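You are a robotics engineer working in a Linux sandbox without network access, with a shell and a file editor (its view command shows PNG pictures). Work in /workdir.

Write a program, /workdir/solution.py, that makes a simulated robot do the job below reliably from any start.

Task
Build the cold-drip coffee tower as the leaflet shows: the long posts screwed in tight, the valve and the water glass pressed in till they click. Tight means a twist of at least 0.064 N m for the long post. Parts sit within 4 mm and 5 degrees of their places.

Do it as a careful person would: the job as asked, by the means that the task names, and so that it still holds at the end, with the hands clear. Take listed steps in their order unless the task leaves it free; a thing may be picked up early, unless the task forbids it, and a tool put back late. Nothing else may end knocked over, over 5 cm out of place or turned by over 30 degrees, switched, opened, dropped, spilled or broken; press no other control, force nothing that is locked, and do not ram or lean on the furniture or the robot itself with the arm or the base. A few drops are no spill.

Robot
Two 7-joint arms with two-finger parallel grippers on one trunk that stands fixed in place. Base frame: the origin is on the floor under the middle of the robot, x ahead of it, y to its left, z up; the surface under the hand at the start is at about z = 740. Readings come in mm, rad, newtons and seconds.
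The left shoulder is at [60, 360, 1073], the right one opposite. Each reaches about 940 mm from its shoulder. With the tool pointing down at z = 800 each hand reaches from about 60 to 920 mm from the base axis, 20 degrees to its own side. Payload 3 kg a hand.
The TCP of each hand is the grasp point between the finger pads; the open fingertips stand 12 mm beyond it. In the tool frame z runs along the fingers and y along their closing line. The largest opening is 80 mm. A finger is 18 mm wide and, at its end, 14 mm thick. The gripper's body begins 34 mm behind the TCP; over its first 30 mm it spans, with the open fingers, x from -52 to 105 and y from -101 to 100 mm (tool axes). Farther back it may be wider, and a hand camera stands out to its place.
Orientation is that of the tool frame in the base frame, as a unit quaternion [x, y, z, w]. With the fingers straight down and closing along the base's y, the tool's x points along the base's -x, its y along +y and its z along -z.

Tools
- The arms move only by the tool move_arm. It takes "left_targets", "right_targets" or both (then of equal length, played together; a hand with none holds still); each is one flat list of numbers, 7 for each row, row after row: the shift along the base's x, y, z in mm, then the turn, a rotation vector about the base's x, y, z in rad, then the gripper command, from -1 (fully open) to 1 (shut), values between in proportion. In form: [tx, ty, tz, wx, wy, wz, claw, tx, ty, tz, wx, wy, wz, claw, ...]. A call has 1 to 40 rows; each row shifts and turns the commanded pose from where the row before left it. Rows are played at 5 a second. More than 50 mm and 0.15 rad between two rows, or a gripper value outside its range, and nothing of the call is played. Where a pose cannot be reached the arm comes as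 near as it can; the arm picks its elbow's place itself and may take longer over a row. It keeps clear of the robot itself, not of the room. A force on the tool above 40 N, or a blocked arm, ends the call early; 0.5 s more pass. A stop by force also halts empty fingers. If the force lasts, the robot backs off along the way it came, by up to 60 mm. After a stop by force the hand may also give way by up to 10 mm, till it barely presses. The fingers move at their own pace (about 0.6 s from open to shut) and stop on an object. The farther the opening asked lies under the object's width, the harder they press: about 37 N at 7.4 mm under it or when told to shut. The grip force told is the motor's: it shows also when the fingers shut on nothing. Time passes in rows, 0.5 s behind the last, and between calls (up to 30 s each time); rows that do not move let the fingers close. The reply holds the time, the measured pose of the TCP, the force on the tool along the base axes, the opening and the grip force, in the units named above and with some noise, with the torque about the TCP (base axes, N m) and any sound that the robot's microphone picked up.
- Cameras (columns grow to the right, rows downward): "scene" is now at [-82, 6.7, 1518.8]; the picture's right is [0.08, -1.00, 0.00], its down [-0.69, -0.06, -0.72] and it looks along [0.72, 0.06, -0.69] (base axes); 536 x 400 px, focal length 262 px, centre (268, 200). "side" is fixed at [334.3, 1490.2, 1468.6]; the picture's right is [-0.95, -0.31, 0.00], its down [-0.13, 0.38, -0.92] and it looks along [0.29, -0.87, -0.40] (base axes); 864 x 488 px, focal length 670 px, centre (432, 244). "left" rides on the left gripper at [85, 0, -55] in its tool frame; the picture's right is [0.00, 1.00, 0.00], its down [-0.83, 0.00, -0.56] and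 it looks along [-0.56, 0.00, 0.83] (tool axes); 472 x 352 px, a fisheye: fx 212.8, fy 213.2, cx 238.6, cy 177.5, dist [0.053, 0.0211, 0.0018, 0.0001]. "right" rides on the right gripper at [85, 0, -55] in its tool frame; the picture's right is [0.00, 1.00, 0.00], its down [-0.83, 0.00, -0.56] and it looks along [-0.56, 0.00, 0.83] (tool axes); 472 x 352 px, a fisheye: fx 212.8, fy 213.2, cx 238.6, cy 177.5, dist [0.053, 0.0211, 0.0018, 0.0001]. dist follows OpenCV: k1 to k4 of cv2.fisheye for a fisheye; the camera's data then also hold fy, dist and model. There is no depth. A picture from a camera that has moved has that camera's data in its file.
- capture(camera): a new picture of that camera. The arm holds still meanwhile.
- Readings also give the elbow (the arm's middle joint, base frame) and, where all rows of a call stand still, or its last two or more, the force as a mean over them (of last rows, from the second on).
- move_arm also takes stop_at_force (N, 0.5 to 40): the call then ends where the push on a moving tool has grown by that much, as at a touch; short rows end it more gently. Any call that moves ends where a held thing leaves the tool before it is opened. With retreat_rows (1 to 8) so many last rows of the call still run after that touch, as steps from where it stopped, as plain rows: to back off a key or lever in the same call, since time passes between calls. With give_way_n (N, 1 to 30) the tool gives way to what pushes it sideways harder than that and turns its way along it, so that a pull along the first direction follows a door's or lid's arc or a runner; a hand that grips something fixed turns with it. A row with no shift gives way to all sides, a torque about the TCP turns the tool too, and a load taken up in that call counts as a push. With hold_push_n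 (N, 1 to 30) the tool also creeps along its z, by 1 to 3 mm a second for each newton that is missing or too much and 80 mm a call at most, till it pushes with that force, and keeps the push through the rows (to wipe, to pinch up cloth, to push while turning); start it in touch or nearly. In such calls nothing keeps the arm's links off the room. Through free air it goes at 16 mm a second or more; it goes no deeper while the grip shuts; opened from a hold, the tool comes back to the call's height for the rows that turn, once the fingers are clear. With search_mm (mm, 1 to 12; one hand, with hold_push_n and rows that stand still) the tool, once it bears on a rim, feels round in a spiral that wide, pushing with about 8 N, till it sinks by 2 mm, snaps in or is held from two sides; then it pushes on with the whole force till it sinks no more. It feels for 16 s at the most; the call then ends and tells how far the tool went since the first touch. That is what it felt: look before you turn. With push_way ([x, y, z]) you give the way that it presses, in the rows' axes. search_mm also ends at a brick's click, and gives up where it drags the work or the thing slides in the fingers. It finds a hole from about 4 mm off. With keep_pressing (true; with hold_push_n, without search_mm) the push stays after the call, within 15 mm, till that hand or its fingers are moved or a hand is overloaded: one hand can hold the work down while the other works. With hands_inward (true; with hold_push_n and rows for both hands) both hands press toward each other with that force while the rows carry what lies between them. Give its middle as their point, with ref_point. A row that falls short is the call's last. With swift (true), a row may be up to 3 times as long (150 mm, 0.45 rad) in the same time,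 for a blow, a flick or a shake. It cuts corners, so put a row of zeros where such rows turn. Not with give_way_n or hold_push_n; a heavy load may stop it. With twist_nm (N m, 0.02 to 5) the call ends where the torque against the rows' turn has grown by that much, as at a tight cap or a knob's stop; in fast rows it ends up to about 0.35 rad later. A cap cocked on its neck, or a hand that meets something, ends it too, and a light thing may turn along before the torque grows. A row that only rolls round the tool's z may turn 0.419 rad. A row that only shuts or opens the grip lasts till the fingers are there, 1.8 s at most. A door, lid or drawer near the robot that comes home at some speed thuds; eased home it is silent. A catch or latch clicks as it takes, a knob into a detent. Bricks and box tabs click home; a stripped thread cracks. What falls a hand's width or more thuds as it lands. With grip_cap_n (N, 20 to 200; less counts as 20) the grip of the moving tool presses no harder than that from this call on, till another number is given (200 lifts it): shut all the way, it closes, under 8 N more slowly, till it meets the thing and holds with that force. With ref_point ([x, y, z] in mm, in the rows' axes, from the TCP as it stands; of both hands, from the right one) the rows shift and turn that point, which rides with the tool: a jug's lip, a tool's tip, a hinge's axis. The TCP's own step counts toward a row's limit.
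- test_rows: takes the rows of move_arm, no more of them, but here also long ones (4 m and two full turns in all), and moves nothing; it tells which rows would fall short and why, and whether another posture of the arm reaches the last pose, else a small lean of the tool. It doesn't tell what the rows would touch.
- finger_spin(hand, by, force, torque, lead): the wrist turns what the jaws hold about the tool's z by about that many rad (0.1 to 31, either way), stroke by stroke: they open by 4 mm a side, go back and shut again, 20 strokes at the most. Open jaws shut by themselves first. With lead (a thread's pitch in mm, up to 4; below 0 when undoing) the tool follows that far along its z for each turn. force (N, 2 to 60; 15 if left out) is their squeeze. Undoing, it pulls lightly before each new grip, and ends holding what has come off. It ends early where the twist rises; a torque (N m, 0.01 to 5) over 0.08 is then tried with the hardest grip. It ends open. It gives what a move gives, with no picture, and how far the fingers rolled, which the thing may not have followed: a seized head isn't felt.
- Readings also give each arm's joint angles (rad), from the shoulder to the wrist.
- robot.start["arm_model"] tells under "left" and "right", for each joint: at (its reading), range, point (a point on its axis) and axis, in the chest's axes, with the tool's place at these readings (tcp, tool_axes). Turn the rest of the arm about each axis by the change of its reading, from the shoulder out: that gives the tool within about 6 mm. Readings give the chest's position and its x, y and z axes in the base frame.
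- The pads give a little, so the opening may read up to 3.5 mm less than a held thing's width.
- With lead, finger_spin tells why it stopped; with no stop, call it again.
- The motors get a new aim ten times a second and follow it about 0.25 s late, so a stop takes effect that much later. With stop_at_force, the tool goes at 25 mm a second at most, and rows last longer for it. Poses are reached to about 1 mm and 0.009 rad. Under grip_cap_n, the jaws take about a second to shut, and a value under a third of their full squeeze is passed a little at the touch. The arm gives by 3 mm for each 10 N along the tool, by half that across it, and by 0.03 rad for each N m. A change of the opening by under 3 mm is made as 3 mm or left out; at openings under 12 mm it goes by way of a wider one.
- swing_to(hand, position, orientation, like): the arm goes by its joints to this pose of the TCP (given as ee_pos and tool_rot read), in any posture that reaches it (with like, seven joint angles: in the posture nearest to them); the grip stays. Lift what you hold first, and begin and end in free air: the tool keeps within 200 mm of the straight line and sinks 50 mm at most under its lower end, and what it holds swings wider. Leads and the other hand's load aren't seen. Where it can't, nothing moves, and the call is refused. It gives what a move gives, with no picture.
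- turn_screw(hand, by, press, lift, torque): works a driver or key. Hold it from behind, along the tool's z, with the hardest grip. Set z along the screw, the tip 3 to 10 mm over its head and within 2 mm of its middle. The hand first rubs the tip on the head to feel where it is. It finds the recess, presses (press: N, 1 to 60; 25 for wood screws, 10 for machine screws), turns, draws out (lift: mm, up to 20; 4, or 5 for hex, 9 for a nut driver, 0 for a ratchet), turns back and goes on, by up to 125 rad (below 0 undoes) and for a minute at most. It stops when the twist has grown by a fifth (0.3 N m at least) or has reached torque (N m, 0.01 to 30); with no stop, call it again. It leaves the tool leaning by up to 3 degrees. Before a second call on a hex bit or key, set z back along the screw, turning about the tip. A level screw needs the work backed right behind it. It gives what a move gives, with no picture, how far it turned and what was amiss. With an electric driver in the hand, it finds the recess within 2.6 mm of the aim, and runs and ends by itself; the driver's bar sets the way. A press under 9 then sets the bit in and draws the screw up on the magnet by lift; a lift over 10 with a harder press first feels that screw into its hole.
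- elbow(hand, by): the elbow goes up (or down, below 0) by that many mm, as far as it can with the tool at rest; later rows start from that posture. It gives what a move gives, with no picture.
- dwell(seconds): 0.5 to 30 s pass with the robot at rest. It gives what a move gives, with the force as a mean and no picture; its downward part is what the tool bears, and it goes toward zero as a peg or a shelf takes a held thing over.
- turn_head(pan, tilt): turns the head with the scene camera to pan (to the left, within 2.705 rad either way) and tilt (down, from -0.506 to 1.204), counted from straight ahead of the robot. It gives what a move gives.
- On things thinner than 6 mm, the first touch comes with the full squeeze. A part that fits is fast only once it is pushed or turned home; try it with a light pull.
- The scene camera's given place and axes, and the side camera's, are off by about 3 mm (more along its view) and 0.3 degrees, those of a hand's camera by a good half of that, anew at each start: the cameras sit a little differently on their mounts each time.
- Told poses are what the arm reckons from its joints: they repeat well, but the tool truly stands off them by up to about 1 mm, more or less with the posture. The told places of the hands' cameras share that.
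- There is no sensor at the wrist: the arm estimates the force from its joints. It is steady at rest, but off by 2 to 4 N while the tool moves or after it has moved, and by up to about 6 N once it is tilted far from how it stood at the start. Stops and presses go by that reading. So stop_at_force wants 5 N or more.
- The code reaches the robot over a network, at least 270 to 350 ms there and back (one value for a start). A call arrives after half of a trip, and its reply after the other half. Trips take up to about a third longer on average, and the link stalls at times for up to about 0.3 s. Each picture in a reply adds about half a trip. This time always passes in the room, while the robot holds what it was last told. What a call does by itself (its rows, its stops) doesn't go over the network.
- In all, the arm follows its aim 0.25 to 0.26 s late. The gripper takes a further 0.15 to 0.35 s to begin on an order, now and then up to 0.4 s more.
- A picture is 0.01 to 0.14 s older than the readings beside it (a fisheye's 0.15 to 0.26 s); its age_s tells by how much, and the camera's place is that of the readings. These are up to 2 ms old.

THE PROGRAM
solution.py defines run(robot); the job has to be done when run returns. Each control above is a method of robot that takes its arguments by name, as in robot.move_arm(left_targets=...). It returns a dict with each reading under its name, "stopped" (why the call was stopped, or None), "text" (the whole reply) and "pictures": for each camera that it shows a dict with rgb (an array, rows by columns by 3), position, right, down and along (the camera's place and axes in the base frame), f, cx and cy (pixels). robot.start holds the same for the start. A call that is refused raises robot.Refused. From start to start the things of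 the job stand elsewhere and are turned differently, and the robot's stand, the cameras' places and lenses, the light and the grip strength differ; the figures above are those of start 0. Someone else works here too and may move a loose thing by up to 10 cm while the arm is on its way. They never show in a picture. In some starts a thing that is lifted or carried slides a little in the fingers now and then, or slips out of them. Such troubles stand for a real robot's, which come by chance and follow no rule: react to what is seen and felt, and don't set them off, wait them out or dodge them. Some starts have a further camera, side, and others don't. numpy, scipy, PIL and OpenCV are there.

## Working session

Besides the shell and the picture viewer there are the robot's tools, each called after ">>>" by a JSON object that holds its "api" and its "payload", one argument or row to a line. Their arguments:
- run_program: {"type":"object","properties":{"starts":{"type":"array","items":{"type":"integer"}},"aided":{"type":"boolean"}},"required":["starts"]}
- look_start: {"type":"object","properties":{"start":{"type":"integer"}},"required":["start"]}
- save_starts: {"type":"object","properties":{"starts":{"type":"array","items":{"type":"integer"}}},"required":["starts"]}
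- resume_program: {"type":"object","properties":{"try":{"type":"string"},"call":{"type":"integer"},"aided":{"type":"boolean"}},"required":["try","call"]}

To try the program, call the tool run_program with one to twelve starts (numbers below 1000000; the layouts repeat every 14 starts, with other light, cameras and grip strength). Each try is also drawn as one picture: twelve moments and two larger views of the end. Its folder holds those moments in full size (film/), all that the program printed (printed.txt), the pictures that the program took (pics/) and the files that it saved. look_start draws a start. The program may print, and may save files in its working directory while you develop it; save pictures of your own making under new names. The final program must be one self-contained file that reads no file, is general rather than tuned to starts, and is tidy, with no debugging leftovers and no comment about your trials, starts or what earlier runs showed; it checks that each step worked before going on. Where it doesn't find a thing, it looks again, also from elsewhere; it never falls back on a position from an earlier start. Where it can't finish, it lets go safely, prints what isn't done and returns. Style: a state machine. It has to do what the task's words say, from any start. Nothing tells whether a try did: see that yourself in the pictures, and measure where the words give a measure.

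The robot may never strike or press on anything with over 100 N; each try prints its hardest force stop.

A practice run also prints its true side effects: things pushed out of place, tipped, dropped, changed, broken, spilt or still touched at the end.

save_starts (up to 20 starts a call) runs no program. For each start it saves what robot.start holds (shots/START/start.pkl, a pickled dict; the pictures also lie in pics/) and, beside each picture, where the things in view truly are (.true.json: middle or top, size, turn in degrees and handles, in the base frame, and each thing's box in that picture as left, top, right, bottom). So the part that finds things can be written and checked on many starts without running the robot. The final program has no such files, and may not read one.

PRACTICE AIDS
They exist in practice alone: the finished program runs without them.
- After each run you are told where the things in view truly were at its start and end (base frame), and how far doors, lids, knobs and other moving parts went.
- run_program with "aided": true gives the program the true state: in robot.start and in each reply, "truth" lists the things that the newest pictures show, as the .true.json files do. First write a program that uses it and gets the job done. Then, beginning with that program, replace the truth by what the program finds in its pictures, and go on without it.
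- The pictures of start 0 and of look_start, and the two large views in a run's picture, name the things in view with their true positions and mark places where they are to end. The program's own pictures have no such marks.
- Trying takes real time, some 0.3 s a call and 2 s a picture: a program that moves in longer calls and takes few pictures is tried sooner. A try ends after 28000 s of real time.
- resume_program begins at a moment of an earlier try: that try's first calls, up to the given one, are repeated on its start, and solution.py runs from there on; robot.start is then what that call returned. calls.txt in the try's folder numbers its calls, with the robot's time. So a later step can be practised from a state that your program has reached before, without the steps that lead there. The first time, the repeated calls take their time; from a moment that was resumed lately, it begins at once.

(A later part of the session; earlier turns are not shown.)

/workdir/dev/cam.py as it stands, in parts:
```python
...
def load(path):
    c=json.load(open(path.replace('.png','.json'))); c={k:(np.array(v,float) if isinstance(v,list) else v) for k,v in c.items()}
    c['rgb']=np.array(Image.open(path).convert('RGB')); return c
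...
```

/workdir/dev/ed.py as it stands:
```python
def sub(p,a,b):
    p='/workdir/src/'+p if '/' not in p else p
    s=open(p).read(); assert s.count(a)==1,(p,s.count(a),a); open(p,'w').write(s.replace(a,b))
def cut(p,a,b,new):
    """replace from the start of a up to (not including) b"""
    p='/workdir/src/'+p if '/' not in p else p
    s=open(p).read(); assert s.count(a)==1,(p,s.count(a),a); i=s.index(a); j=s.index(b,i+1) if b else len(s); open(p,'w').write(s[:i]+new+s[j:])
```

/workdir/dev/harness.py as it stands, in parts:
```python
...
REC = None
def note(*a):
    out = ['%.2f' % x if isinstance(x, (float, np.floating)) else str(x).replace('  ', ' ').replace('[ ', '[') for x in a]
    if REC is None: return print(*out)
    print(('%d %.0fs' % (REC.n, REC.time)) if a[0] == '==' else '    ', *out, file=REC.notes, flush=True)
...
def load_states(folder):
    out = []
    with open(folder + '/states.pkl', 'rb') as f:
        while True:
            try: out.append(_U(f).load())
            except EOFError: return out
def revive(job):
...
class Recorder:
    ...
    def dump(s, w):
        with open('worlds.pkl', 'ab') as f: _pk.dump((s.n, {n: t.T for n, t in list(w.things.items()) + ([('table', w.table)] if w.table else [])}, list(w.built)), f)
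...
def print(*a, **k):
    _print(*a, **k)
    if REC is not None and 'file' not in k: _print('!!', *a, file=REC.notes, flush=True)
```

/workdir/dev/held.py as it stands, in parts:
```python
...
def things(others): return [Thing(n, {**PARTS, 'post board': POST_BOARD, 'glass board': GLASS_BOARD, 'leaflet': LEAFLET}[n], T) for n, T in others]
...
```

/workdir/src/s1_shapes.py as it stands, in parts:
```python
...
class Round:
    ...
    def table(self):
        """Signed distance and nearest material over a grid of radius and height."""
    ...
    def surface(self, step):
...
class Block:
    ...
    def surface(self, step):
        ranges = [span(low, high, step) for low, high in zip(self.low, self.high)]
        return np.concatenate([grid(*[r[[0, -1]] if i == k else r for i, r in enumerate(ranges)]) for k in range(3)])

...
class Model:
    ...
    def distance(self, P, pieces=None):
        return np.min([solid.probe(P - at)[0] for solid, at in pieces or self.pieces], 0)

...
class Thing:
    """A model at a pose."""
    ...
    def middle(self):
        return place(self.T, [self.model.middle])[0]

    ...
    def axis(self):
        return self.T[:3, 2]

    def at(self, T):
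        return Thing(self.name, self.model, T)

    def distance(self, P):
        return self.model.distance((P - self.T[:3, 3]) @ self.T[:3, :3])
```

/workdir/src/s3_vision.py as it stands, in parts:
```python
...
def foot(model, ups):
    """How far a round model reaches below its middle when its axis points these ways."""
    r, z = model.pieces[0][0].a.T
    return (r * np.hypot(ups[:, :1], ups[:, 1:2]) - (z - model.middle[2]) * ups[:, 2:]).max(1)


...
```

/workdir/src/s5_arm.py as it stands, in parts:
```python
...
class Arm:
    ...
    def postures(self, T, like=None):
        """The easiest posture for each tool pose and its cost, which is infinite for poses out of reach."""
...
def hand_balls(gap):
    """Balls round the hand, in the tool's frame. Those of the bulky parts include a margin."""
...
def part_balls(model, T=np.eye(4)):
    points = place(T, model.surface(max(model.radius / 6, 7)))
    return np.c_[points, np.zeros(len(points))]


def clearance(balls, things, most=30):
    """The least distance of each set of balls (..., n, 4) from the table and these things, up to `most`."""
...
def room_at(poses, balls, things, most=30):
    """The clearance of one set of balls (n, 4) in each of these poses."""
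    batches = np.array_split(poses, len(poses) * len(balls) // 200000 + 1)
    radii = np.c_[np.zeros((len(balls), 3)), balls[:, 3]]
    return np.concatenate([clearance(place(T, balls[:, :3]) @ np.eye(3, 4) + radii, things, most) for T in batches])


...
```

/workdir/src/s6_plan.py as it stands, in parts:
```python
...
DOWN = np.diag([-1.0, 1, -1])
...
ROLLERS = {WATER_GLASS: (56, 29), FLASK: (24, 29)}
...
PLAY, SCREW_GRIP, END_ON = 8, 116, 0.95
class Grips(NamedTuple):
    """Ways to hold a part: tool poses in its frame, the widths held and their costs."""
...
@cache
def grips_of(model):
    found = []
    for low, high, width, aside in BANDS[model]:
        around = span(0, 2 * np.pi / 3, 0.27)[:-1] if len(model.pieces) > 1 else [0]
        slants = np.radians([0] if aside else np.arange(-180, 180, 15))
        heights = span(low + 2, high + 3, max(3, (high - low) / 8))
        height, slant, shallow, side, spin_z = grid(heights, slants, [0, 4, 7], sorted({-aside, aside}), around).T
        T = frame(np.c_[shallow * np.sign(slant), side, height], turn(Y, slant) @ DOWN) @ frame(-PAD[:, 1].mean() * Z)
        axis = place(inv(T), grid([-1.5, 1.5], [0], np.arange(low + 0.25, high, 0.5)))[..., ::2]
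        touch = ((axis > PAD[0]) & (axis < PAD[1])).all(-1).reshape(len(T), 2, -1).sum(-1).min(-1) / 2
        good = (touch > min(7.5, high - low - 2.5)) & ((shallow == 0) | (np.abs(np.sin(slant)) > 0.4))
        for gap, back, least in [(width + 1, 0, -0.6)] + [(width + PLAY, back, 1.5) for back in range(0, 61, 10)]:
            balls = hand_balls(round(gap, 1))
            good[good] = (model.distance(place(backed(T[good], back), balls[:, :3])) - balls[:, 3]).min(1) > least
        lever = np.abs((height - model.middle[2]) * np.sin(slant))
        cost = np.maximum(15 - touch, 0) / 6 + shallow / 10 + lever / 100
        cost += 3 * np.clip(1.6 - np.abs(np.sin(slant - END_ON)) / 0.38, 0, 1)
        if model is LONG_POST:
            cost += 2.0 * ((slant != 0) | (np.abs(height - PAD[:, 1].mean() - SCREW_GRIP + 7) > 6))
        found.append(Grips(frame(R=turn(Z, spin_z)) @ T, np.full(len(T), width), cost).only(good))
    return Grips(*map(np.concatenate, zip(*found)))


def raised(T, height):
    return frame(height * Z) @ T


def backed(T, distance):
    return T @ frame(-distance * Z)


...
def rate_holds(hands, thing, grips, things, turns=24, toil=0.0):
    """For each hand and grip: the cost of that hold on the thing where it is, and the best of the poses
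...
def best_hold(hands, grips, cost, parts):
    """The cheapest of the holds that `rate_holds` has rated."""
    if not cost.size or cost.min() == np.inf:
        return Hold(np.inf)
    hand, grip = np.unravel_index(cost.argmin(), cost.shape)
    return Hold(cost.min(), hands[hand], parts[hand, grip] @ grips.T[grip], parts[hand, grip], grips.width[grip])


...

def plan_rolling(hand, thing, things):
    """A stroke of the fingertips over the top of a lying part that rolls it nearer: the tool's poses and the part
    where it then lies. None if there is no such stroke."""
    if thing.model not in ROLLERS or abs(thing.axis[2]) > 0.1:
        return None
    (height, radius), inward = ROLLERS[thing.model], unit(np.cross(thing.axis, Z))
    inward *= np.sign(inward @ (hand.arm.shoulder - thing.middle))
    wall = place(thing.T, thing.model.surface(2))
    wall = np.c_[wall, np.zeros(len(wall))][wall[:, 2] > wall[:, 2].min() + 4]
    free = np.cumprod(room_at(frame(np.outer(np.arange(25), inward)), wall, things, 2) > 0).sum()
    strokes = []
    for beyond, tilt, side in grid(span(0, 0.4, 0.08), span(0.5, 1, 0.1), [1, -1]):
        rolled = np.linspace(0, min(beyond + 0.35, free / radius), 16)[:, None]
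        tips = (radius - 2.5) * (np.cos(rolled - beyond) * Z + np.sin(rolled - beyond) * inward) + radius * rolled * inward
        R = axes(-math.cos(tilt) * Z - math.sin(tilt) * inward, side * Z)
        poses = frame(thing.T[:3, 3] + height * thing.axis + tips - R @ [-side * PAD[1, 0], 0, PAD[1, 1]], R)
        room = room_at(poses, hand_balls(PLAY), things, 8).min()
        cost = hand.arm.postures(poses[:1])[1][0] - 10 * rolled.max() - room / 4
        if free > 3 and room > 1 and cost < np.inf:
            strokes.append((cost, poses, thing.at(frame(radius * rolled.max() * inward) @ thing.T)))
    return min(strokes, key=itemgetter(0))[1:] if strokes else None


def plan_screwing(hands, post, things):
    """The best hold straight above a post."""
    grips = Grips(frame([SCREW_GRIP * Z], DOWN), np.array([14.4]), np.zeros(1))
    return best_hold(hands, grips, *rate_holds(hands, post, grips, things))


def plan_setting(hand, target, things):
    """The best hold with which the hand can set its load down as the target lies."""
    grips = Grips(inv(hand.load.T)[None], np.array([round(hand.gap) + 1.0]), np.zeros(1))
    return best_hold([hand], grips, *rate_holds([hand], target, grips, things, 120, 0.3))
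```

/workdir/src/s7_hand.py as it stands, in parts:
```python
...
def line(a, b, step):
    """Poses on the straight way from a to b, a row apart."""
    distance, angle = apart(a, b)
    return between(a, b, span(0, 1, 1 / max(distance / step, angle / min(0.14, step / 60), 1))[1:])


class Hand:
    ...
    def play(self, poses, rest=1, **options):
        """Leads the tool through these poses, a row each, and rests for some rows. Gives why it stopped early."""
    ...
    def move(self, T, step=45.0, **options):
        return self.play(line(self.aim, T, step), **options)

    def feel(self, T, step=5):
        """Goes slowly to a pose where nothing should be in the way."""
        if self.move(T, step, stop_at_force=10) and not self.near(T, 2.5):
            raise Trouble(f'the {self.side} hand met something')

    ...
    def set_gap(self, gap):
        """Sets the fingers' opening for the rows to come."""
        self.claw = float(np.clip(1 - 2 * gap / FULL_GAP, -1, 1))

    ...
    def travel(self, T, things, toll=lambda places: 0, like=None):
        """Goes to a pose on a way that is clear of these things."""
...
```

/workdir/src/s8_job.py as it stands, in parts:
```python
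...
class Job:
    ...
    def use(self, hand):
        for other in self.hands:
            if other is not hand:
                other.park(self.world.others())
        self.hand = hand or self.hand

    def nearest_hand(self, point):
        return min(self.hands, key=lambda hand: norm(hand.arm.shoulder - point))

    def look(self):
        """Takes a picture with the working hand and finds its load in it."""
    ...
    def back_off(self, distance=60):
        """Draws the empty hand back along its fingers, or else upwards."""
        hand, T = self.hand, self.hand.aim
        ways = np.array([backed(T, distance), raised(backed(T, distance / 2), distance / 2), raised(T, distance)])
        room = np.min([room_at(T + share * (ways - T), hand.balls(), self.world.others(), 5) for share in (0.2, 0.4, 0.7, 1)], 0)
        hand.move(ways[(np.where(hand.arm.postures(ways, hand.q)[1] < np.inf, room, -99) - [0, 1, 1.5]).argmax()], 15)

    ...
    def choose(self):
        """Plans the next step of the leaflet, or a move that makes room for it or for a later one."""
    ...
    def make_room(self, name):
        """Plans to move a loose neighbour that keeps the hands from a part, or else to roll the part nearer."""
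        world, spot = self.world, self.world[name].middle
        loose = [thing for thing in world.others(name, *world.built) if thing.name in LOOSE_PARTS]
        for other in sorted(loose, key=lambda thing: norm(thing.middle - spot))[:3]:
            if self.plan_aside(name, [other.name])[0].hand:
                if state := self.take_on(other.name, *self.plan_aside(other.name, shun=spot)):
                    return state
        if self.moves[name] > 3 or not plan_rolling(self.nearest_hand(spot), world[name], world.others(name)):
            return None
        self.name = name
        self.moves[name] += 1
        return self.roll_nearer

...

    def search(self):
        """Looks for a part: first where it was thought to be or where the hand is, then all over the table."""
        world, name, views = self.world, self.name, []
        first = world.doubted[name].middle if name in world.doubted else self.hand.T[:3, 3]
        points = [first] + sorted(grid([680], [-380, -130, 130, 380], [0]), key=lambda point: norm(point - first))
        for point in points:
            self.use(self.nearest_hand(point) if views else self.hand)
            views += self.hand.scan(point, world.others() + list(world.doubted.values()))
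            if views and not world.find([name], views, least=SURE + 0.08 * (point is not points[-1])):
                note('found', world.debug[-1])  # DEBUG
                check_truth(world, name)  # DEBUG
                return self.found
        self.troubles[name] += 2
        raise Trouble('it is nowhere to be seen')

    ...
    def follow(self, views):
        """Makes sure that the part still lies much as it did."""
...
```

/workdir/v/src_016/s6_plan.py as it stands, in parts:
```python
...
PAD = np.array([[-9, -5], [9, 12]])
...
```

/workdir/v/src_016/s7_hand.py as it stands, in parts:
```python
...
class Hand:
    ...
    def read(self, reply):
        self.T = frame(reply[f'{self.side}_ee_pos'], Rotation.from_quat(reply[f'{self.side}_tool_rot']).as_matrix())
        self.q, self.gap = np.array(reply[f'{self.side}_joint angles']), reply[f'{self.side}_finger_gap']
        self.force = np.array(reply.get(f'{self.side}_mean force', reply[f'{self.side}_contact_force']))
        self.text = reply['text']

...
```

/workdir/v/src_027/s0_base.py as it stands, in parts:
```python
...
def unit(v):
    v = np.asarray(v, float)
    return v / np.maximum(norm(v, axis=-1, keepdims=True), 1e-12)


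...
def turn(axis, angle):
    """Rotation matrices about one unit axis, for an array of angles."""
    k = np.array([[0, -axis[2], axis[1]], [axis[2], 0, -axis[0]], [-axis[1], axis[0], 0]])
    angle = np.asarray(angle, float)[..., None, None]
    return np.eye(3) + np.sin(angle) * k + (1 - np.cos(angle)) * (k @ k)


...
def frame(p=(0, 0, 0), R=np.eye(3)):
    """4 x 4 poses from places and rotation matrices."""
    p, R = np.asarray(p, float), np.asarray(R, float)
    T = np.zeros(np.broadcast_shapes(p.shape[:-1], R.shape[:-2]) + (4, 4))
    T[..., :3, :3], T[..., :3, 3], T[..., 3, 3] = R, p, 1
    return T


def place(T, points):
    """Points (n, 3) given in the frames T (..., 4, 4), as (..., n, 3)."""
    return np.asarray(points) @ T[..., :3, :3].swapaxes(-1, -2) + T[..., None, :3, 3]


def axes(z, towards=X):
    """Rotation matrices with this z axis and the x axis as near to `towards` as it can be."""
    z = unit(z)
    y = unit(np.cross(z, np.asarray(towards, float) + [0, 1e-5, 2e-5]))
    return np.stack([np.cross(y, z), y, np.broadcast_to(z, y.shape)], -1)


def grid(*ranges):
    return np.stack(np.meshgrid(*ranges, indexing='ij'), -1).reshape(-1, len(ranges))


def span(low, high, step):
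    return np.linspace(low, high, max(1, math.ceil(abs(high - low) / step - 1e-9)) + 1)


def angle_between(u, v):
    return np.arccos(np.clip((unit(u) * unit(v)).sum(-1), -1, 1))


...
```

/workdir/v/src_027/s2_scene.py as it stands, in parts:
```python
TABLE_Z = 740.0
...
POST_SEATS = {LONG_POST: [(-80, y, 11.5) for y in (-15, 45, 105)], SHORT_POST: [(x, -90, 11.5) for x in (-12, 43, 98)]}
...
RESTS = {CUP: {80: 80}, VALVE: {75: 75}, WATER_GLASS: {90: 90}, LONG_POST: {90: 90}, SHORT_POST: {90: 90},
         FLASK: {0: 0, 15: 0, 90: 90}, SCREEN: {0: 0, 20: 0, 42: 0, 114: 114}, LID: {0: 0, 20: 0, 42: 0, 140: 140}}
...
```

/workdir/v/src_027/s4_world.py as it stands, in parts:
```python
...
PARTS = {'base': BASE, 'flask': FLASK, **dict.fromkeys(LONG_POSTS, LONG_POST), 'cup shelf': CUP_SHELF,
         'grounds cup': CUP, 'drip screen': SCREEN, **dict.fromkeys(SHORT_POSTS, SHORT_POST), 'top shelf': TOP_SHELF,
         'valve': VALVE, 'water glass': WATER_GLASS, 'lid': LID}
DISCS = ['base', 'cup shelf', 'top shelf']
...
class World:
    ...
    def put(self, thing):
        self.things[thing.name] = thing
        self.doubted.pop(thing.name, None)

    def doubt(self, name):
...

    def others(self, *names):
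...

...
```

```bash
cd /workdir; cat > dev/slips.py <<'EOF'
import re,glob,sys
for f in sorted(glob.glob('/workdir/runs/02[0-35-9]_*/notes.txt')+glob.glob('/workdir/runs/03*/notes.txt')):
    out=[];st=''
    for l in open(f):
        if '==' in l: st=' '.join(l.split()[3:]); c=l.split()[0]
        m=re.search(r'^ +load (?:[\d.]+ )?\[(.*?)\] ([\d.]+)',l)
        if m:
            v=[float(x) for x in m.group(1).split()]
            d=sum(x*x for x in v)**.5
            if d>5: out.append('%s slid %.0f/%.0fd'%(st,d,float(m.group(2))))
        if 'left the tool' in l: out.append('**%s LEFT@%s**'%(st,c))
    if out: print(f.split('/')[3], '; '.join(out)[:330])
EOF
./py slips.py; ls runs | grep -c '^02[0-35-9]'
```

```text
021_start0 lift valve slid 13/17d; press valve slid 7/1d
021_start7 lift valve slid 7/3d
022_start29 press drip screen slid 12/4d; lay drip screen slid 13/1d; lay drip screen slid 6/2d; **carry short post 1 LEFT@402**; insert short post 1 slid 14/11d; press short post 1 slid 5/4d; lift water glass slid 13/11d; press water glass slid 10/1d
022_start32 insert long post 3 slid 18/1d; **carry lid LEFT@665**
023_start34 **lift valve LEFT@431**
023_start36 **grasp flask LEFT@46**
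023_start41 lift long post 2 slid 22/0d; **carry drip screen LEFT@295**
027_start59 insert water glass slid 13/0d
027_start60 insert cup shelf slid 5/0d; **lift short post 3 LEFT@349**; **lift valve LEFT@437**
027_start62 **lift grounds cup LEFT@284**; lift grounds cup slid 21/17d; **lift grounds cup LEFT@284**; **lift lid LEFT@505**
027_start63 lift long post 2 slid 37/6d
028_start72 lift long post 3 slid 22/1d
028_start75 lift long post 1 slid 18/0d; **lift long post 2 LEFT@127**; lift short post 1 slid 16/0d; **carry short post 1 LEFT@357**
028_start77 **grasp flask LEFT@38**; insert water glass slid 39/30d
028_start78 insert top shelf slid 6/0d
45
```

```bash
cd /workdir; cat dev/render.py | head -20; cat dev/par.sh; cat py; cat > dev/mc_make.py <<'EOF'
"""samples plausible resting places of dropped parts -> mc.pkl: (run, state index, name, T)"""
from render import *
import pickle, glob
rng=np.random.default_rng(1); cases=[]
runs=['028_start%d'%k for k in (70,71,72,73,74,76,77,78,69)]+['027_start%d'%k for k in (61,65,66,68)]+['021_start12']
for run in runs[:13]:
    S=load_states('/workdir/runs/'+run); seen=set()
    for i,(n,st,job) in enumerate(S):
        w=job.world
        if st!='grasp' or not job.seating or job.name in seen or job.name in DISCS: continue
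        seen.add(job.name); name=job.name; m=PARTS[name]; things=w.others(name)
        got=0
        for _ in range(300):
            p=w[name].middle+rng.uniform(0,0.8)*(w['base'].middle-w[name].middle)+rng.normal(size=3)*45
            slant=rng.choice(list(set(RESTS[m].values()))); R=turn(Z,rng.uniform(0,7))@turn(Y,math.radians(slant))
            for z in (740,750):
                T=frame((p[0],p[1],z+foot(m,R[None,:,2])[0]+0.3),R)@frame(-m.middle)
                b=part_balls(m,T); c=clearance(b,things,30) if False else min(t.distance(b[:,:3]).min() for t in things)
                onb=min(w[k].distance(np.array([[p[0],p[1],745.]]))[0] for k in ('post board','glass board'))<0
                if c>-0.2 and onb==(z==750) and w.table.distance(np.array([[p[0],p[1],720.]]))[0]<-10: cases.append((run,i,name,T)); got+=1; break
            if got>=3: break
pickle.dump(cases,open('mc.pkl','wb')); print(len(cases))
EOF
cat > dev/mc.py <<'EOF'
from render import *
import pickle, sys, time
cases=pickle.load(open('mc.pkl','rb')); part=int(sys.argv[1]); cur=None
only=[int(a) for a in sys.argv[2:]]
import builtins
for k,(run,i,name,T) in enumerate(cases):
    if (k not in only or only.index(k)%2!=part) if only else k%2!=part: continue
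    if run!=cur: S=load_states('/workdir/runs/'+run); cur=run
    job=revive(S[i][2]); w=job.world; w.put(Thing(name,PARTS[name],T)); job.name=name; job.unforeseen=[]; job.moves.clear(); job.troubles.clear()
    for h in job.hands: h.tried=[]
    t=time.time()
    try: st=job.choose().__name__
    except Trouble as e: st='FAIL'
    print('R',k,run,name,'|',st,job.name if job.name!=name else '', w.things[name].middle.round() if name in w.things else (T[:3,3]).round(),'d%.0f'%norm((place(T,[PARTS[name].middle])[0]-w['base'].middle)[:2]),'c%.1f'%job.hold.cost,'%.1fs'%(time.time()-t),flush=True)
EOF
./py mc_make.py; cd dev; (../py mc.py 0 > mc0.txt 2>&1 &) ; ../py mc.py 1 > mc1.txt 2>&1; sleep 5; grep -c '^R' mc0.txt mc1.txt; grep -h FAIL mc0.txt mc1.txt
```

```text
from lab import *
def material_at(thing,P):
    Pl=(P-thing.T[:3,3])@thing.T[:3,:3]
    r=[s.probe(Pl-at) for s,at in thing.model.pieces]
    d=np.array([x[0] for x in r]); m=np.array([x[1] for x in r])
    d=np.abs(d); 
    for k,(s,at) in enumerate(thing.model.pieces):
        if k and isinstance(s,Round) and s.a[:,1].max()==0: d[k]-=0.7
    return m[d.argmin(0),np.arange(len(P))]
def labels(view,things):
    depth=view.eye.hand_depth(view.gap).copy(); lab=np.where(depth<FAR,-2,-1); who=np.full(len(lab),-1)
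    T=view.T
    for k,t in enumerate(things):
        i,d,_=view.trace(t); near=d<depth[i]; i,d=i[near],d[near]
        depth[i]=d; who[i]=k; lab[i]=material_at(t,T[:3,3]+view.eye.rays[i]@T[:3,:3].T*(d[:,None]-0.6))
    return lab.reshape(view.eye.shape),who.reshape(view.eye.shape),depth.reshape(view.eye.shape)
def overlay(view,things,zoom=2,others=None,gain=1.25,box=None):
    im=cv2.resize(np.clip(view.rgb*gain,0,255).astype(np.uint8),None,fx=zoom,fy=zoom,interpolation=cv2.INTER_CUBIC)
    for t in things:
        if t.T is None: continue
#!/bin/bash
# par.sh script "args1" "args2"
cd /workdir/dev; export OMP_NUM_THREADS=1 OPENBLAS_NUM_THREADS=1
(python3 $1 $2 > ../v/o1 2>&1 & python3 $1 $3 > ../v/o2 2>&1; wait); cat ../v/o1 ../v/o2 | sed 's/  */ /g'
#!/bin/bash
# run a script (or stdin) with dev/ on the path
cd /workdir/dev; PYTHONPATH=/workdir/dev:$PYTHONPATH OMP_NUM_THREADS=1 python3 "$@"
468
Still running in the background as job /tmp/bash_jobs.1000/1ec114730381 (pid 13601).
```

```bash
cd /workdir/dev; grep -c '^R' mc0.txt mc1.txt; grep -h FAIL mc0.txt mc1.txt; grep -h '^R' mc?.txt | awk -F'|' '{print $2}' | awk '{print $1}' | sort | uniq -c
```

```text
mc0.txt:156
mc1.txt:115
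R 20 028_start70 short post 1 | FAIL  [793. 288. 748.] d184 cinf 12.1s
R 22 028_start70 short post 2 | FAIL  [740. 203. 748.] d140 cinf 14.6s
R 30 028_start70 water glass | FAIL  [786.   4. 769.] d146 cinf 5.5s
R 52 028_start71 drip screen | FAIL  [ 607. -272.  770.] d362 cinf 4.3s
R 54 028_start71 short post 1 | FAIL  [616. 106. 748.] d108 cinf 16.6s
R 56 028_start71 short post 1 | FAIL  [622. 162. 748.] d104 cinf 17.9s
R 76 028_start72 long post 1 | FAIL  [665. 166. 748.] d102 cinf 10.5s
R 88 028_start72 drip screen | FAIL  [ 694. -225.  770.] d304 cinf 4.0s
R 92 028_start72 short post 1 | FAIL  [792. 204. 758.] d164 cinf 13.6s
R 94 028_start72 short post 2 | FAIL  [820. 278. 758.] d191 cinf 15.2s
R 96 028_start72 short post 3 | FAIL  [892. 195. 758.] d236 cinf 11.7s
R 98 028_start72 short post 3 | FAIL  [848.  58. 748.] d142 cinf 9.5s
R 114 028_start73 long post 2 | FAIL  [619. 351. 748.] d320 cinf 7.5s
R 126 028_start73 short post 1 | FAIL  [742. 242. 748.] d99 cinf 20.0s
R 130 028_start73 short post 2 | FAIL  [747. 260. 748.] d124 cinf 14.0s
R 132 028_start73 short post 3 | FAIL  [949. 166. 748.] d181 cinf 9.1s
R 134 028_start73 short post 3 | FAIL  [873. 160. 748.] d113 cinf 12.7s
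R 138 028_start73 water glass | FAIL  [907.  67. 769.] d169 cinf 5.2s
R 140 028_start73 water glass | FAIL  [806.  91. 769.] d109 cinf 5.2s
R 154 028_start74 long post 3 | FAIL  [707. 342. 758.] d348 cinf 8.8s
R 156 028_start74 grounds cup | FAIL  [750. -41. 761.] d104 cinf 5.2s
R 166 028_start74 short post 2 | FAIL  [791. 125. 748.] d94 cinf 19.0s
R 168 028_start74 short post 3 | FAIL  [864. 211. 748.] d160 cinf 12.5s
R 170 028_start74 short post 3 | FAIL  [629. 141. 748.] d113 cinf 9.1s
R 178 028_start74 lid | FAIL  [763. 157. 768.] d112 cinf 2.1s
R 184 028_start76 long post 1 | FAIL  [601. 428. 748.] d314 cinf 7.6s
R 190 028_start76 long post 3 | FAIL  [785. 525. 758.] d407 cinf 7.5s
R 200 028_start76 short post 1 | FAIL  [758. 224. 748.] d110 cinf 12.0s
R 204 028_start76 short post 3 | FAIL  [793. 174. 748.] d120 cinf 9.6s
R 228 028_start77 grounds cup | FAIL  [661. -14. 761.] d118 cinf 4.0s
R 234 028_start77 short post 1 | FAIL  [828. 157. 748.] d111 cinf 12.0s
R 236 028_start77 short post 1 | FAIL  [756. 206. 748.] d135 cinf 11.6s
R 238 028_start77 short post 2 | FAIL  [788. 209. 748.] d110 cinf 16.0s
R 240 028_start77 short post 3 | FAIL  [800. 149. 748.] d144 cinf 10.7s
R 242 028_start77 short post 3 | FAIL  [903. 113. 748.] d218 cinf 7.2s
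R 262 028_start78 long post 3 | FAIL  [727. 319. 758.] d398 cinf 7.9s
R 276 028_start78 short post 3 | FAIL  [859. 110. 748.] d240 cinf 10.5s
R 282 028_start78 water glass | FAIL  [858. -82. 769.] d208 cinf 4.7s
R 292 028_start69 long post 1 | FAIL  [795. 344. 758.] d237 cinf 7.9s
R 304 028_start69 drip screen | FAIL  [652.  11. 760.] d120 cinf 3.7s
R 310 028_start69 short post 2 | FAIL  [832. 208. 748.] d107 cinf 12.6s
R 15 028_start70 drip screen | FAIL  [ 635. -263.  770.] d367 cinf 3.9s
R 21 028_start70 short post 2 | FAIL  [709. 202. 748.] d89 cinf 19.6s
R 23 028_start70 short post 2 | FAIL  [709. 195. 748.] d118 cinf 15.8s
R 31 028_start70 water glass | FAIL  [774.  93. 769.] d110 cinf 5.1s
R 39 028_start71 long post 1 | FAIL  [645. 337. 758.] d268 cinf 9.7s
R 47 028_start71 long post 3 | FAIL  [685. 387. 758.] d376 cinf 7.4s
R 59 028_start71 short post 2 | FAIL  [693. 229. 748.] d145 cinf 12.0s
R 67 028_start71 water glass | FAIL  [967. -82. 769.] d310 cinf 4.9s
R 91 028_start72 short post 1 | FAIL  [747. 165. 748.] d114 cinf 15.6s
R 93 028_start72 short post 2 | FAIL  [797. 131. 748.] d127 cinf 18.3s
R 95 028_start72 short post 2 | FAIL  [883. 115. 748.] d125 cinf 18.5s
R 97 028_start72 short post 3 | FAIL  [829. 187. 758.] d187 cinf 11.0s
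R 133 028_start73 short post 3 | FAIL  [769. 265. 748.] d164 cinf 11.6s
R 139 028_start73 water glass | FAIL  [970.   3. 769.] d248 cinf 4.9s
R 141 028_start73 lid | FAIL  [890. 153. 740.] d157 cinf 0.7s
R 143 028_start73 lid | FAIL  [904. 189. 740.] d181 cinf 0.9s
R 155 028_start74 long post 3 | FAIL  [819. 158. 748.] d113 cinf 7.2s
R 167 028_start74 short post 2 | FAIL  [779. 160. 748.] d123 cinf 14.6s
R 201 028_start76 short post 2 | FAIL  [755. 165. 748.] d125 cinf 15.4s
R 203 028_start76 short post 2 | FAIL  [799. 195. 748.] d124 cinf 15.6s
R 205 028_start76 short post 3 | FAIL  [816. 136. 748.] d141 cinf 8.8s
R 207 028_start76 valve | FAIL  [737. -43. 744.] d109 cinf 8.6s
R 219 028_start77 long post 1 | FAIL  [630. 408. 758.] d312 cinf 8.9s
     64 FAIL
    207 grasp
```

```bash
cd /workdir/dev; sleep 420; grep -c '^R' mc0.txt mc1.txt; pgrep -f mc.py
```

```text
mc0.txt:224
mc1.txt:153
13612
13613
13614
13615
```

```bash
cd /workdir/dev; pkill -f mc.py; sleep 1; grep -c '^R' mc0.txt mc1.txt; grep -h '^R' mc?.txt | awk -F'|' '{split($1,a," "); n=a[4]" "a[5]; t[n]++; if($2~/FAIL/) f[n]++} END{for(k in t) print k, f[k]+0"/"t[k]}'; grep -h FAIL mc?.txt | awk '{print $2}' | sort -n | tr '\n' ' ' > fails.txt; wc -w fails.txt
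cat > mc2.py <<'EOF'
from render import *
import pickle, sys, time
cases=pickle.load(open('mc.pkl','rb')); part=int(sys.argv[1]); cur=None
for k in [int(a) for a in open('fails.txt').read().split()][part::2]:
    run,i,name,T=cases[k]
    if run!=cur: S=load_states('/workdir/runs/'+run); cur=run
    job=revive(S[i][2]); w=job.world; th=Thing(name,PARTS[name],T); w.put(th)
    for h in job.hands: h.tried=[]
    g=grips_of(th.model); twins=[n for n in w.things if PARTS.get(n) is th.model and n not in w.built]
    a=rate_holds(job.hands,th,g,w.others(name),120)[0].min()
    b=rate_holds(job.hands,th,g,w.others(*twins),120)[0].min() if len(twins)>1 and a==np.inf else a
    c=rate_holds(job.hands,th,g,[],48)[0].min() if b==np.inf else b
    print(k,name,th.middle.round(),'az%.1f'%th.axis[2],'start %.1f notwins %.1f alone %.1f'%(a,b,c),flush=True)
EOF
./par.sh mc2.py 0 1 | sort -n > mc2.txt; echo START-OK; grep -v 'start inf' mc2.txt; echo TWINS; grep 'start inf' mc2.txt | grep -v 'notwins inf' | wc -l;  echo REACH; grep 'alone inf' mc2.txt; echo CRAMPED; grep 'notwins inf' mc2.txt | grep -v 'alone inf' | awk '{print $2}' | sort | uniq -c
```

```text
mc0.txt:231
mc1.txt:161
lid  4/29
grounds cup 3/35
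water glass 10/33
short post 51/101
drip screen 5/31
valve  5/31
long post 13/97
flask  0/35
91 fails.txt
START-OK
141 lid [890. 153. 755.] az1.0 start 8.8 notwins 8.8 alone 8.8
TWINS
4
REACH
67 water glass [ 954. -120. 769.] az0.0 start inf notwins inf alone inf
98 short post 3 [881. 88. 748.] az0.0 start inf notwins inf alone inf
139 water glass [936. -18. 769.] az0.0 start inf notwins inf alone inf
242 short post 3 [938. 140. 748.] az0.0 start inf notwins inf alone inf
276 short post 3 [885. 145. 748.] az0.0 start inf notwins inf alone inf
350 short post 3 [882. 82. 748.] az0.0 start inf notwins inf alone inf
CRAMPED
      5 drip
      3 grounds
      3 lid
     11 long
     45 short
      5 valve
      8 water
```

```bash
cd /workdir; ./py - <<'EOF'
from ed import *
cut('s6_plan.py','def plan_rolling(hand, thing, things):','def plan_screwing(','''def plan_rolling(hand, thing, things):
    """A stroke over the top of a lying part that rolls it nearer. None if there is no such stroke."""
    if thing.model not in ROLLERS or abs(thing.axis[2]) > 0.1:
        return None
    (height, radius), inward = ROLLERS[thing.model], unit(np.cross(thing.axis, Z))
    inward *= np.sign(inward @ (hand.arm.shoulder - thing.middle))
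    free, strokes = free_run(thing, inward, things, 24), []
    for beyond, tilt, side in grid(span(0, 0.4, 0.08), span(0.5, 1, 0.1), [1, -1]):
        rolled = np.linspace(0, min(beyond + 0.35, free / radius), 16)[:, None]
        tips = (radius - 2.5) * (np.cos(rolled - beyond) * Z + np.sin(rolled - beyond) * inward) + radius * rolled * inward
        R = axes(-math.cos(tilt) * Z - math.sin(tilt) * inward, side * Z)
        poses = frame(thing.T[:3, 3] + height * thing.axis + tips - R @ [-side * PAD[1, 0], 0, PAD[1, 1]], R)
        room = room_at(poses, hand_balls(PLAY), things, 8).min()
        cost = hand.arm.postures(poses[:1])[1][0] - 10 * rolled.max() - room / 4
        if free > 3 and room > 1 and cost < np.inf:
            strokes.append(Stroke(cost, hand, poses, radius * rolled.max() * inward))
    return min(strokes, key=itemgetter(0), default=None)


def plan_shove(world, hands, thing):
    """A stroke that shoves a part along to where there is more room round it. None if there is no such stroke."""
    things, body = world.others(thing.name), place(thing.T, thing.model.surface(3))
    count = 4 if thing.model in (*ROLLERS, *POST_SEATS) and abs(thing.axis[2]) < 0.5 else 12
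    yaw, tilt, roll = grid(np.arange(12) * np.pi / 6, np.radians([5, 20, 35, 50, 62]), np.arange(8) * np.pi / 4).T
    R = turn(Z, yaw) @ turn(Y, tilt) @ DOWN @ turn(Z, roll)
    tips = R[:, :, 2] * PAD[1, 1] * [1, 1, 0] + np.outer((R[:, 2] @ hand_balls(PLAY)[:, :3].T - hand_balls(PLAY)[:, 3]).min(1), Z)
    strokes = []
    for way in turn(Z, np.arange(count) * 2 * np.pi / count) @ axes(Z, thing.axis)[:, 0]:
        shifts = np.outer(span(0, free_run(thing, way, things, 120), 8), way)
        ease = openness(world, hands, thing, shifts) - norm(shifts, axis=1) / 100
        behind = body[np.abs((body - thing.middle) @ np.cross(Z, way)) < 9]
        rear = thing.middle * [1, 1, 0] + ((behind - thing.middle) @ way).min() * way + body[:, 2].min() * Z
        for end in {ease.argmax(), ease[:len(ease) // 2 + 1].argmax()} - {0}:
            for back, up in product((16, 24, 36), (3, 11.5) if thing.top > rear[2] + 20 else (3,)):
                grips, shift = Grips(frame(-tips, R), np.zeros(len(R)), None), shifts[end] + (back - 12) * way
                start = frame(rear - back * way + up * Z)
                cost, parts = rate_holds(hands, thing.at(start), grips, things + [thing], 1)
                for share in (1, 0.5):
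                    live = cost.min(0) < np.inf
                    grips, cost, parts = Grips(grips.T[live], grips.width[live], None), cost[:, live], parts[:, live]
                    if live.any():
                        cost += 0.3 * rate_holds(hands, thing.at(frame(share * shift) @ start), grips, things, 1)[0]
                hold = best_hold(hands, grips, cost, parts)
                if hold.hand:
                    poses = frame(np.outer(span(0, 1, 3 / norm(shift)), shift)) @ hold.tool
                    strokes.append(Stroke(0.15 * hold.cost + ease[0] - ease[end], hold.hand, poses, shifts[end]))
    return min(strokes, key=itemgetter(0), default=None)


''')
sub('s6_plan.py','''@cache
def grips_of(model):''','''class Stroke(NamedTuple):
    """A move of the fingertips that shifts a part where it lies: the tool's poses and the part's shift."""
    cost: float
    hand: object
    poses: np.ndarray
    shift: np.ndarray


@cache
def grips_of(model):''')
sub('s6_plan.py','''def plan_rolling(''','''def free_run(thing, way, things, most):
    """How far a thing can go along the table before it meets one of these."""
    wall = place(thing.T, thing.model.surface(3))
    wall = np.c_[wall, np.zeros(len(wall))][wall[:, 2] > wall[:, 2].min() + 4]
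    room = room_at(frame(np.outer(np.arange(0, most + 1, 2), way)), wall, things, 2)
    return 2 * np.cumprod(room[1:] > min(room[0] - 0.5, 0)).sum()


def openness(world, hands, thing, shifts):
    """How well the hands could get at a thing after these shifts: by the room above it and beside it, and by reach."""
    things, spots, body = world.others(thing.name), thing.middle + shifts, part_balls(thing.model, thing.T)
    above = room_at(frame(spots * [1, 1, 0] + (TABLE_Z + 125) * Z), np.zeros((1, 4)), things, 125)
    beside = room_at(frame(shifts), np.unique(body * [1, 1, 0, 0], axis=0) + [0, 0, body[:, 2].min() + 14, 0], things, 14)
    reach = np.min([norm((spots - hand.arm.shoulder)[:, :2], axis=1) for hand in hands], 0)
    within = (spots - world.table.T[:3, 3]) @ world.table.T[:3, 0]
    return above / 20 + beside / 6 - np.maximum(reach - 720, 0) / 25 - np.maximum(40 + thing.model.radius / 2 - within, 0) / 3


def plan_rolling(''')
sub('s8_job.py','''        """Plans to move a loose neighbour that keeps the hands from a part, or else to roll the part nearer."""''','''        """Plans to move a loose neighbour that keeps the hands from a part, or else to roll or shove the part."""''')
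cut('s8_job.py','''        if self.moves[name] > 3 or not plan_rolling(''','''    def search(self):''','''        if self.moves[name] > 6:
            return None
        self.stroke = (plan_rolling(self.nearest_hand(spot), world[name], world.others(name))
                       or plan_shove(world, self.hands, world[name]))
        if not self.stroke:
            return None
        self.name = name
        self.moves[name] += 1
        return self.nudge

    def nudge(self):
        """Shifts a part with the fingertips, and then looks for it."""
        world, name, before = self.world, self.name, self.world[self.name]
        self.use(self.stroke.hand)
        hand, poses = self.hand, self.stroke.poses
        hand.tried.append(poses[0])
        hand.set_gap(PLAY)
        hand.travel(backed(poses[0], 65), world.others())
        self.follow([self.look()])
        poses = frame((world[name].middle - before.middle) * [1, 1, 0]) @ poses
        hand.feel(raised(backed(poses[0], 12), 6))
        hand.play(np.r_[line(hand.aim, poses[0], 2), poses], rest=2, stop_at_force=25)
        note('nudged', (hand.T - poses[-1])[:3, 3], self.stroke.shift, REC.last[hand.side + '_contact_force'])  # DEBUG
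        hand.move(raised(hand.T, 10), 2)
        world.put(before.at(frame(self.stroke.shift) @ world[name].T))
        self.back_off()
        world.doubt(name)
        return self.search

''')
EOF
cd dev; cat > mc3.py <<'EOF'
from render import *
import pickle, sys, time
cases=pickle.load(open('mc.pkl','rb')); part=int(sys.argv[1]); cur=None
todo=[int(a) for a in (sys.argv[2:] or open('fails.txt').read().split())]
for k in todo[part::2]:
    run,i,name,T=cases[k]
    if run!=cur: S=load_states('/workdir/runs/'+run); cur=run
    job=revive(S[i][2]); w=job.world; th=Thing(name,PARTS[name],T); w.put(th)
    for h in job.hands: h.tried=[]
    g=grips_of(th.model); out=[]; ok='BAD'; t=time.time(); p0=th.middle
    for step in range(4):
        s=plan_rolling(job.nearest_hand(th.middle),th,w.others(name)); kind='roll'
        if not s: s=plan_shove(w,job.hands,th); kind='shove'
        if not s: out.append('none'); break
        out.append('%s %s t%.0f'%(kind,s.shift[:2].round(),np.degrees(angle_between(s.poses[0][:3,2],-Z))))
        th=th.at(frame(s.shift)@th.T); w.put(th)
        if rate_holds(job.hands,th,g,w.others(name),48)[0].min()<np.inf: ok='OK'; break
    print(k,ok,name,p0.round(),'d%.0f'%norm((p0-w['base'].middle)[:2]),*out,'%.0fs'%(time.time()-t),flush=True)
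EOF
timeout 560 ./par.sh mc3.py 0 1 | sort -n > mc3.txt; cat ../v/o1 ../v/o2 | sort -n | cut -c1-150
```

```text
15 OK drip screen [ 647. -253.  763.] d367 shove [ 10. -55.] t50 8s
20 BAD short post 1 [749. 288. 748.] d184 none 0s
21 BAD short post 2 [750. 186. 748.] d89 shove [ 67. -26.] t62 none 3s
22 OK short post 2 [774. 231. 748.] d140 shove [-28.  35.] t35 2s
23 OK short post 2 [746. 219. 748.] d118 shove [-21.  32.] t35 2s
30 OK water glass [821.  22. 769.] d146 shove [ 17. -32.] t62 3s
31 BAD water glass [806.  69. 769.] d110 none 4s
39 OK long post 1 [712. 349. 758.] d268 shove [  3. -16.] t35 shove [-87. -16.] t5 3s
47 OK long post 3 [688. 455. 758.] d376 shove [  5. 120.] t35 3s
52 BAD drip screen [ 622. -267.  763.] d362 shove [-1.  2.] t50 none 2s
54 BAD short post 1 [633. 146. 748.] d108 shove [-3. -7.] t35 shove [-15.   6.] t50 none 3s
56 OK short post 1 [666. 170. 748.] d104 shove [-47.  -9.] t50 2s
59 BAD short post 2 [737. 226. 748.] d145 none 0s
67 BAD water glass [ 954. -120.  769.] d310 none 2s
76 BAD long post 1 [733. 173. 748.] d102 shove [ 1. -7.] t50 none 2s
88 OK drip screen [ 707. -232.  763.] d304 shove [-38.  61.] t50 12s
91 BAD short post 1 [790. 173. 748.] d114 shove [8. 1.] t62 none 2s
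92 BAD short post 1 [836. 204. 758.] d164 shove [  0. -23.] t50 none 1s
93 BAD short post 2 [832. 157. 748.] d127 none 1s
94 OK short post 2 [834. 236. 758.] d191 shove [-18.  53.] t62 1s
95 BAD short post 2 [846. 137. 748.] d125 none 1s
96 BAD short post 3 [935. 204. 758.] d236 none 0s
97 BAD short post 3 [868. 207. 758.] d187 shove [-14.  -7.] t50 none 2s
98 BAD short post 3 [881.  88. 748.] d142 none 0s
114 BAD long post 2 [612. 419. 748.] d320 shove [  1. -12.] t5 shove [ 0. -2.] t5 shove [ 0. -2.] t5 shove [ 0. -2.] t5 8s
126 BAD short post 1 [776. 214. 748.] d99 none 1s
130 BAD short post 2 [784. 237. 748.] d124 shove [ 7. 11.] t62 none 2s
132 BAD short post 3 [907. 179. 748.] d181 none 0s
133 BAD short post 3 [813. 268. 748.] d164 shove [-0.  6.] t20 none 2s
134 BAD short post 3 [833. 178. 748.] d113 none 1s
138 OK water glass [878.  40. 769.] d169 shove [ 22. -23.] t62 2s
139 BAD water glass [936. -18. 769.] d248 none 1s
140 OK water glass [814.  52. 769.] d109 shove [24.  5.] t62 3s
141 BAD lid [890. 153. 755.] d157 none 4s
143 BAD lid [904. 189. 755.] d181 shove [14.  8.] t62 none 8s
154 OK long post 3 [715. 410. 758.] d348 shove [ 14. 119.] t35 2s
155 BAD long post 3 [752. 172. 748.] d113 shove [-1. -6.] t50 shove [-1. -6.] t50 none 2s
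156 OK grounds cup [780. -28. 767.] d104 shove [-47. -62.] t62 6s
166 BAD short post 2 [755. 150. 748.] d94 none 1s
167 BAD short post 2 [819. 142. 748.] d123 none 1s
168 BAD short post 3 [836. 178. 748.] d160 shove [ 6. -5.] t50 none 2s
170 OK short post 3 [619.  98. 748.] d113 shove [21. 97.] t20 2s
178 OK lid [764. 166. 757.] d112 shove [-61.  39.] t62 6s
184 BAD long post 1 [594. 360. 748.] d314 shove [ 6. -1.] t5 shove [ -3. -32.] t35 shove [ 2. -0.] t5 none 6s
190 BAD long post 3 [727. 489. 758.] d407 shove [20. 13.] t35 none 2s
200 BAD short post 1 [729. 191. 748.] d110 shove [ 9. 10.] t62 none 2s
201 BAD short post 2 [790. 191. 748.] d125 none 1s
203 BAD short post 2 [828. 161. 748.] d124 none 1s
204 BAD short post 3 [830. 151. 748.] d120 none 1s
205 BAD short post 3 [859. 142. 748.] d141 none 1s
207 OK valve [715. -26. 752.] d109 shove [-103.  -45.] t62 11s
219 OK long post 1 [694. 386. 758.] d312 shove [-68.  23.] t50 1s
228 OK grounds cup [689. -30. 767.] d118 shove [-76. -44.] t50 6s
234 BAD short post 1 [787. 175. 748.] d111 none 1s
235 BAD short post 1 [773. 188. 748.] d116 none 1s
236 BAD short post 1 [713. 215. 748.] d135 shove [16. -3.] t62 none 2s
238 BAD short post 2 [748. 189. 748.] d110 shove [14.  7.] t50 none 2s
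240 BAD short post 3 [832. 180. 748.] d144 shove [-4. -4.] t50 none 2s
241 BAD short post 3 [775. 205. 748.] d133 shove [-8. -0.] t35 none 2s
242 BAD short post 3 [938. 140. 748.] d218 none 0s
243 OK valve [620.  95. 752.] d109 shove [-13. -71.] t50 8s
249 BAD lid [856. 216. 757.] d185 shove [ 1. -8.] t35 none 7s
257 OK long post 1 [662. 182. 748.] d203 shove [  6. -45.] t35 2s
262 OK long post 3 [719. 386. 758.] d398 shove [-13. 119.] t35 3s
269 BAD drip screen [ 717. -105.  753.] d92 shove [-20. -20.] t62 shove [ 47. -12.] t20 none 7s
276 OK short post 3 [885. 145. 748.] d240 shove [-24. -32.] t35 shove [-52.  38.] t50 3s
279 OK valve [ 641. -105.  752.] d111 shove [-30. -27.] t50 6s
282 OK water glass [896. -91. 769.] d208 shove [-14. -58.] t62 2s
292 BAD long post 1 [727. 343. 758.] d237 shove [ 0. -6.] t35 none 1s
304 OK drip screen [648.  25. 753.] d120 shove [ 11. -38.] t20 13s
307 BAD short post 1 [769. 256. 758.] d154 shove [-1. -8.] t50 none 2s
309 BAD short post 2 [748. 210. 748.] d104 shove [13.  5.] t50 none 2s
310 BAD short post 2 [789. 200. 748.] d107 shove [31.  6.] t62 none 2s
311 OK short post 2 [795. 266. 758.] d170 shove [-61.  94.] t50 2s
312 BAD short post 3 [869. 151. 748.] d140 none 0s
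313 BAD short post 3 [833. 187. 748.] d125 none 0s
314 BAD short post 3 [839. 172. 748.] d121 none 0s
315 OK valve [720. -11. 752.] d119 shove [-35. -50.] t50 8s
318 BAD water glass [893.  84. 769.] d156 none 1s
320 BAD water glass [874.  74. 769.] d139 none 2s
332 OK long post 2 [717. 175. 748.] d169 shove [ -4. -40.] t50 1s
338 OK grounds cup [627. -69. 767.] d108 shove [  7. -80.] t50 8s
346 BAD short post 2 [830. 102. 748.] d158 none 1s
350 BAD short post 3 [882.  82. 748.] d192 shove [-8.  2.] t62 none 1s
378 BAD short post 1 [692. 221. 748.] d130 shove [-1. -8.] t35 shove [-13.   1.] t50 none 3s
384 BAD short post 3 [852. 198. 748.] d146 shove [ 13. -10.] t50 none 2s
386 BAD short post 3 [863. 239. 758.] d183 shove [ 7. -4.] t35 none 1s
390 BAD water glass [826.   3. 769.] d130 none 2s
418 OK short post 2 [753. 201. 748.] d149 shove [ 8. 21.] t20 1s
424 OK valve [654. -38. 752.] d108 shove [-44.  19.] t50 2s
456 BAD short post 3 [851. 128. 748.] d149 shove [-44.  42.] t50 none 3s
```

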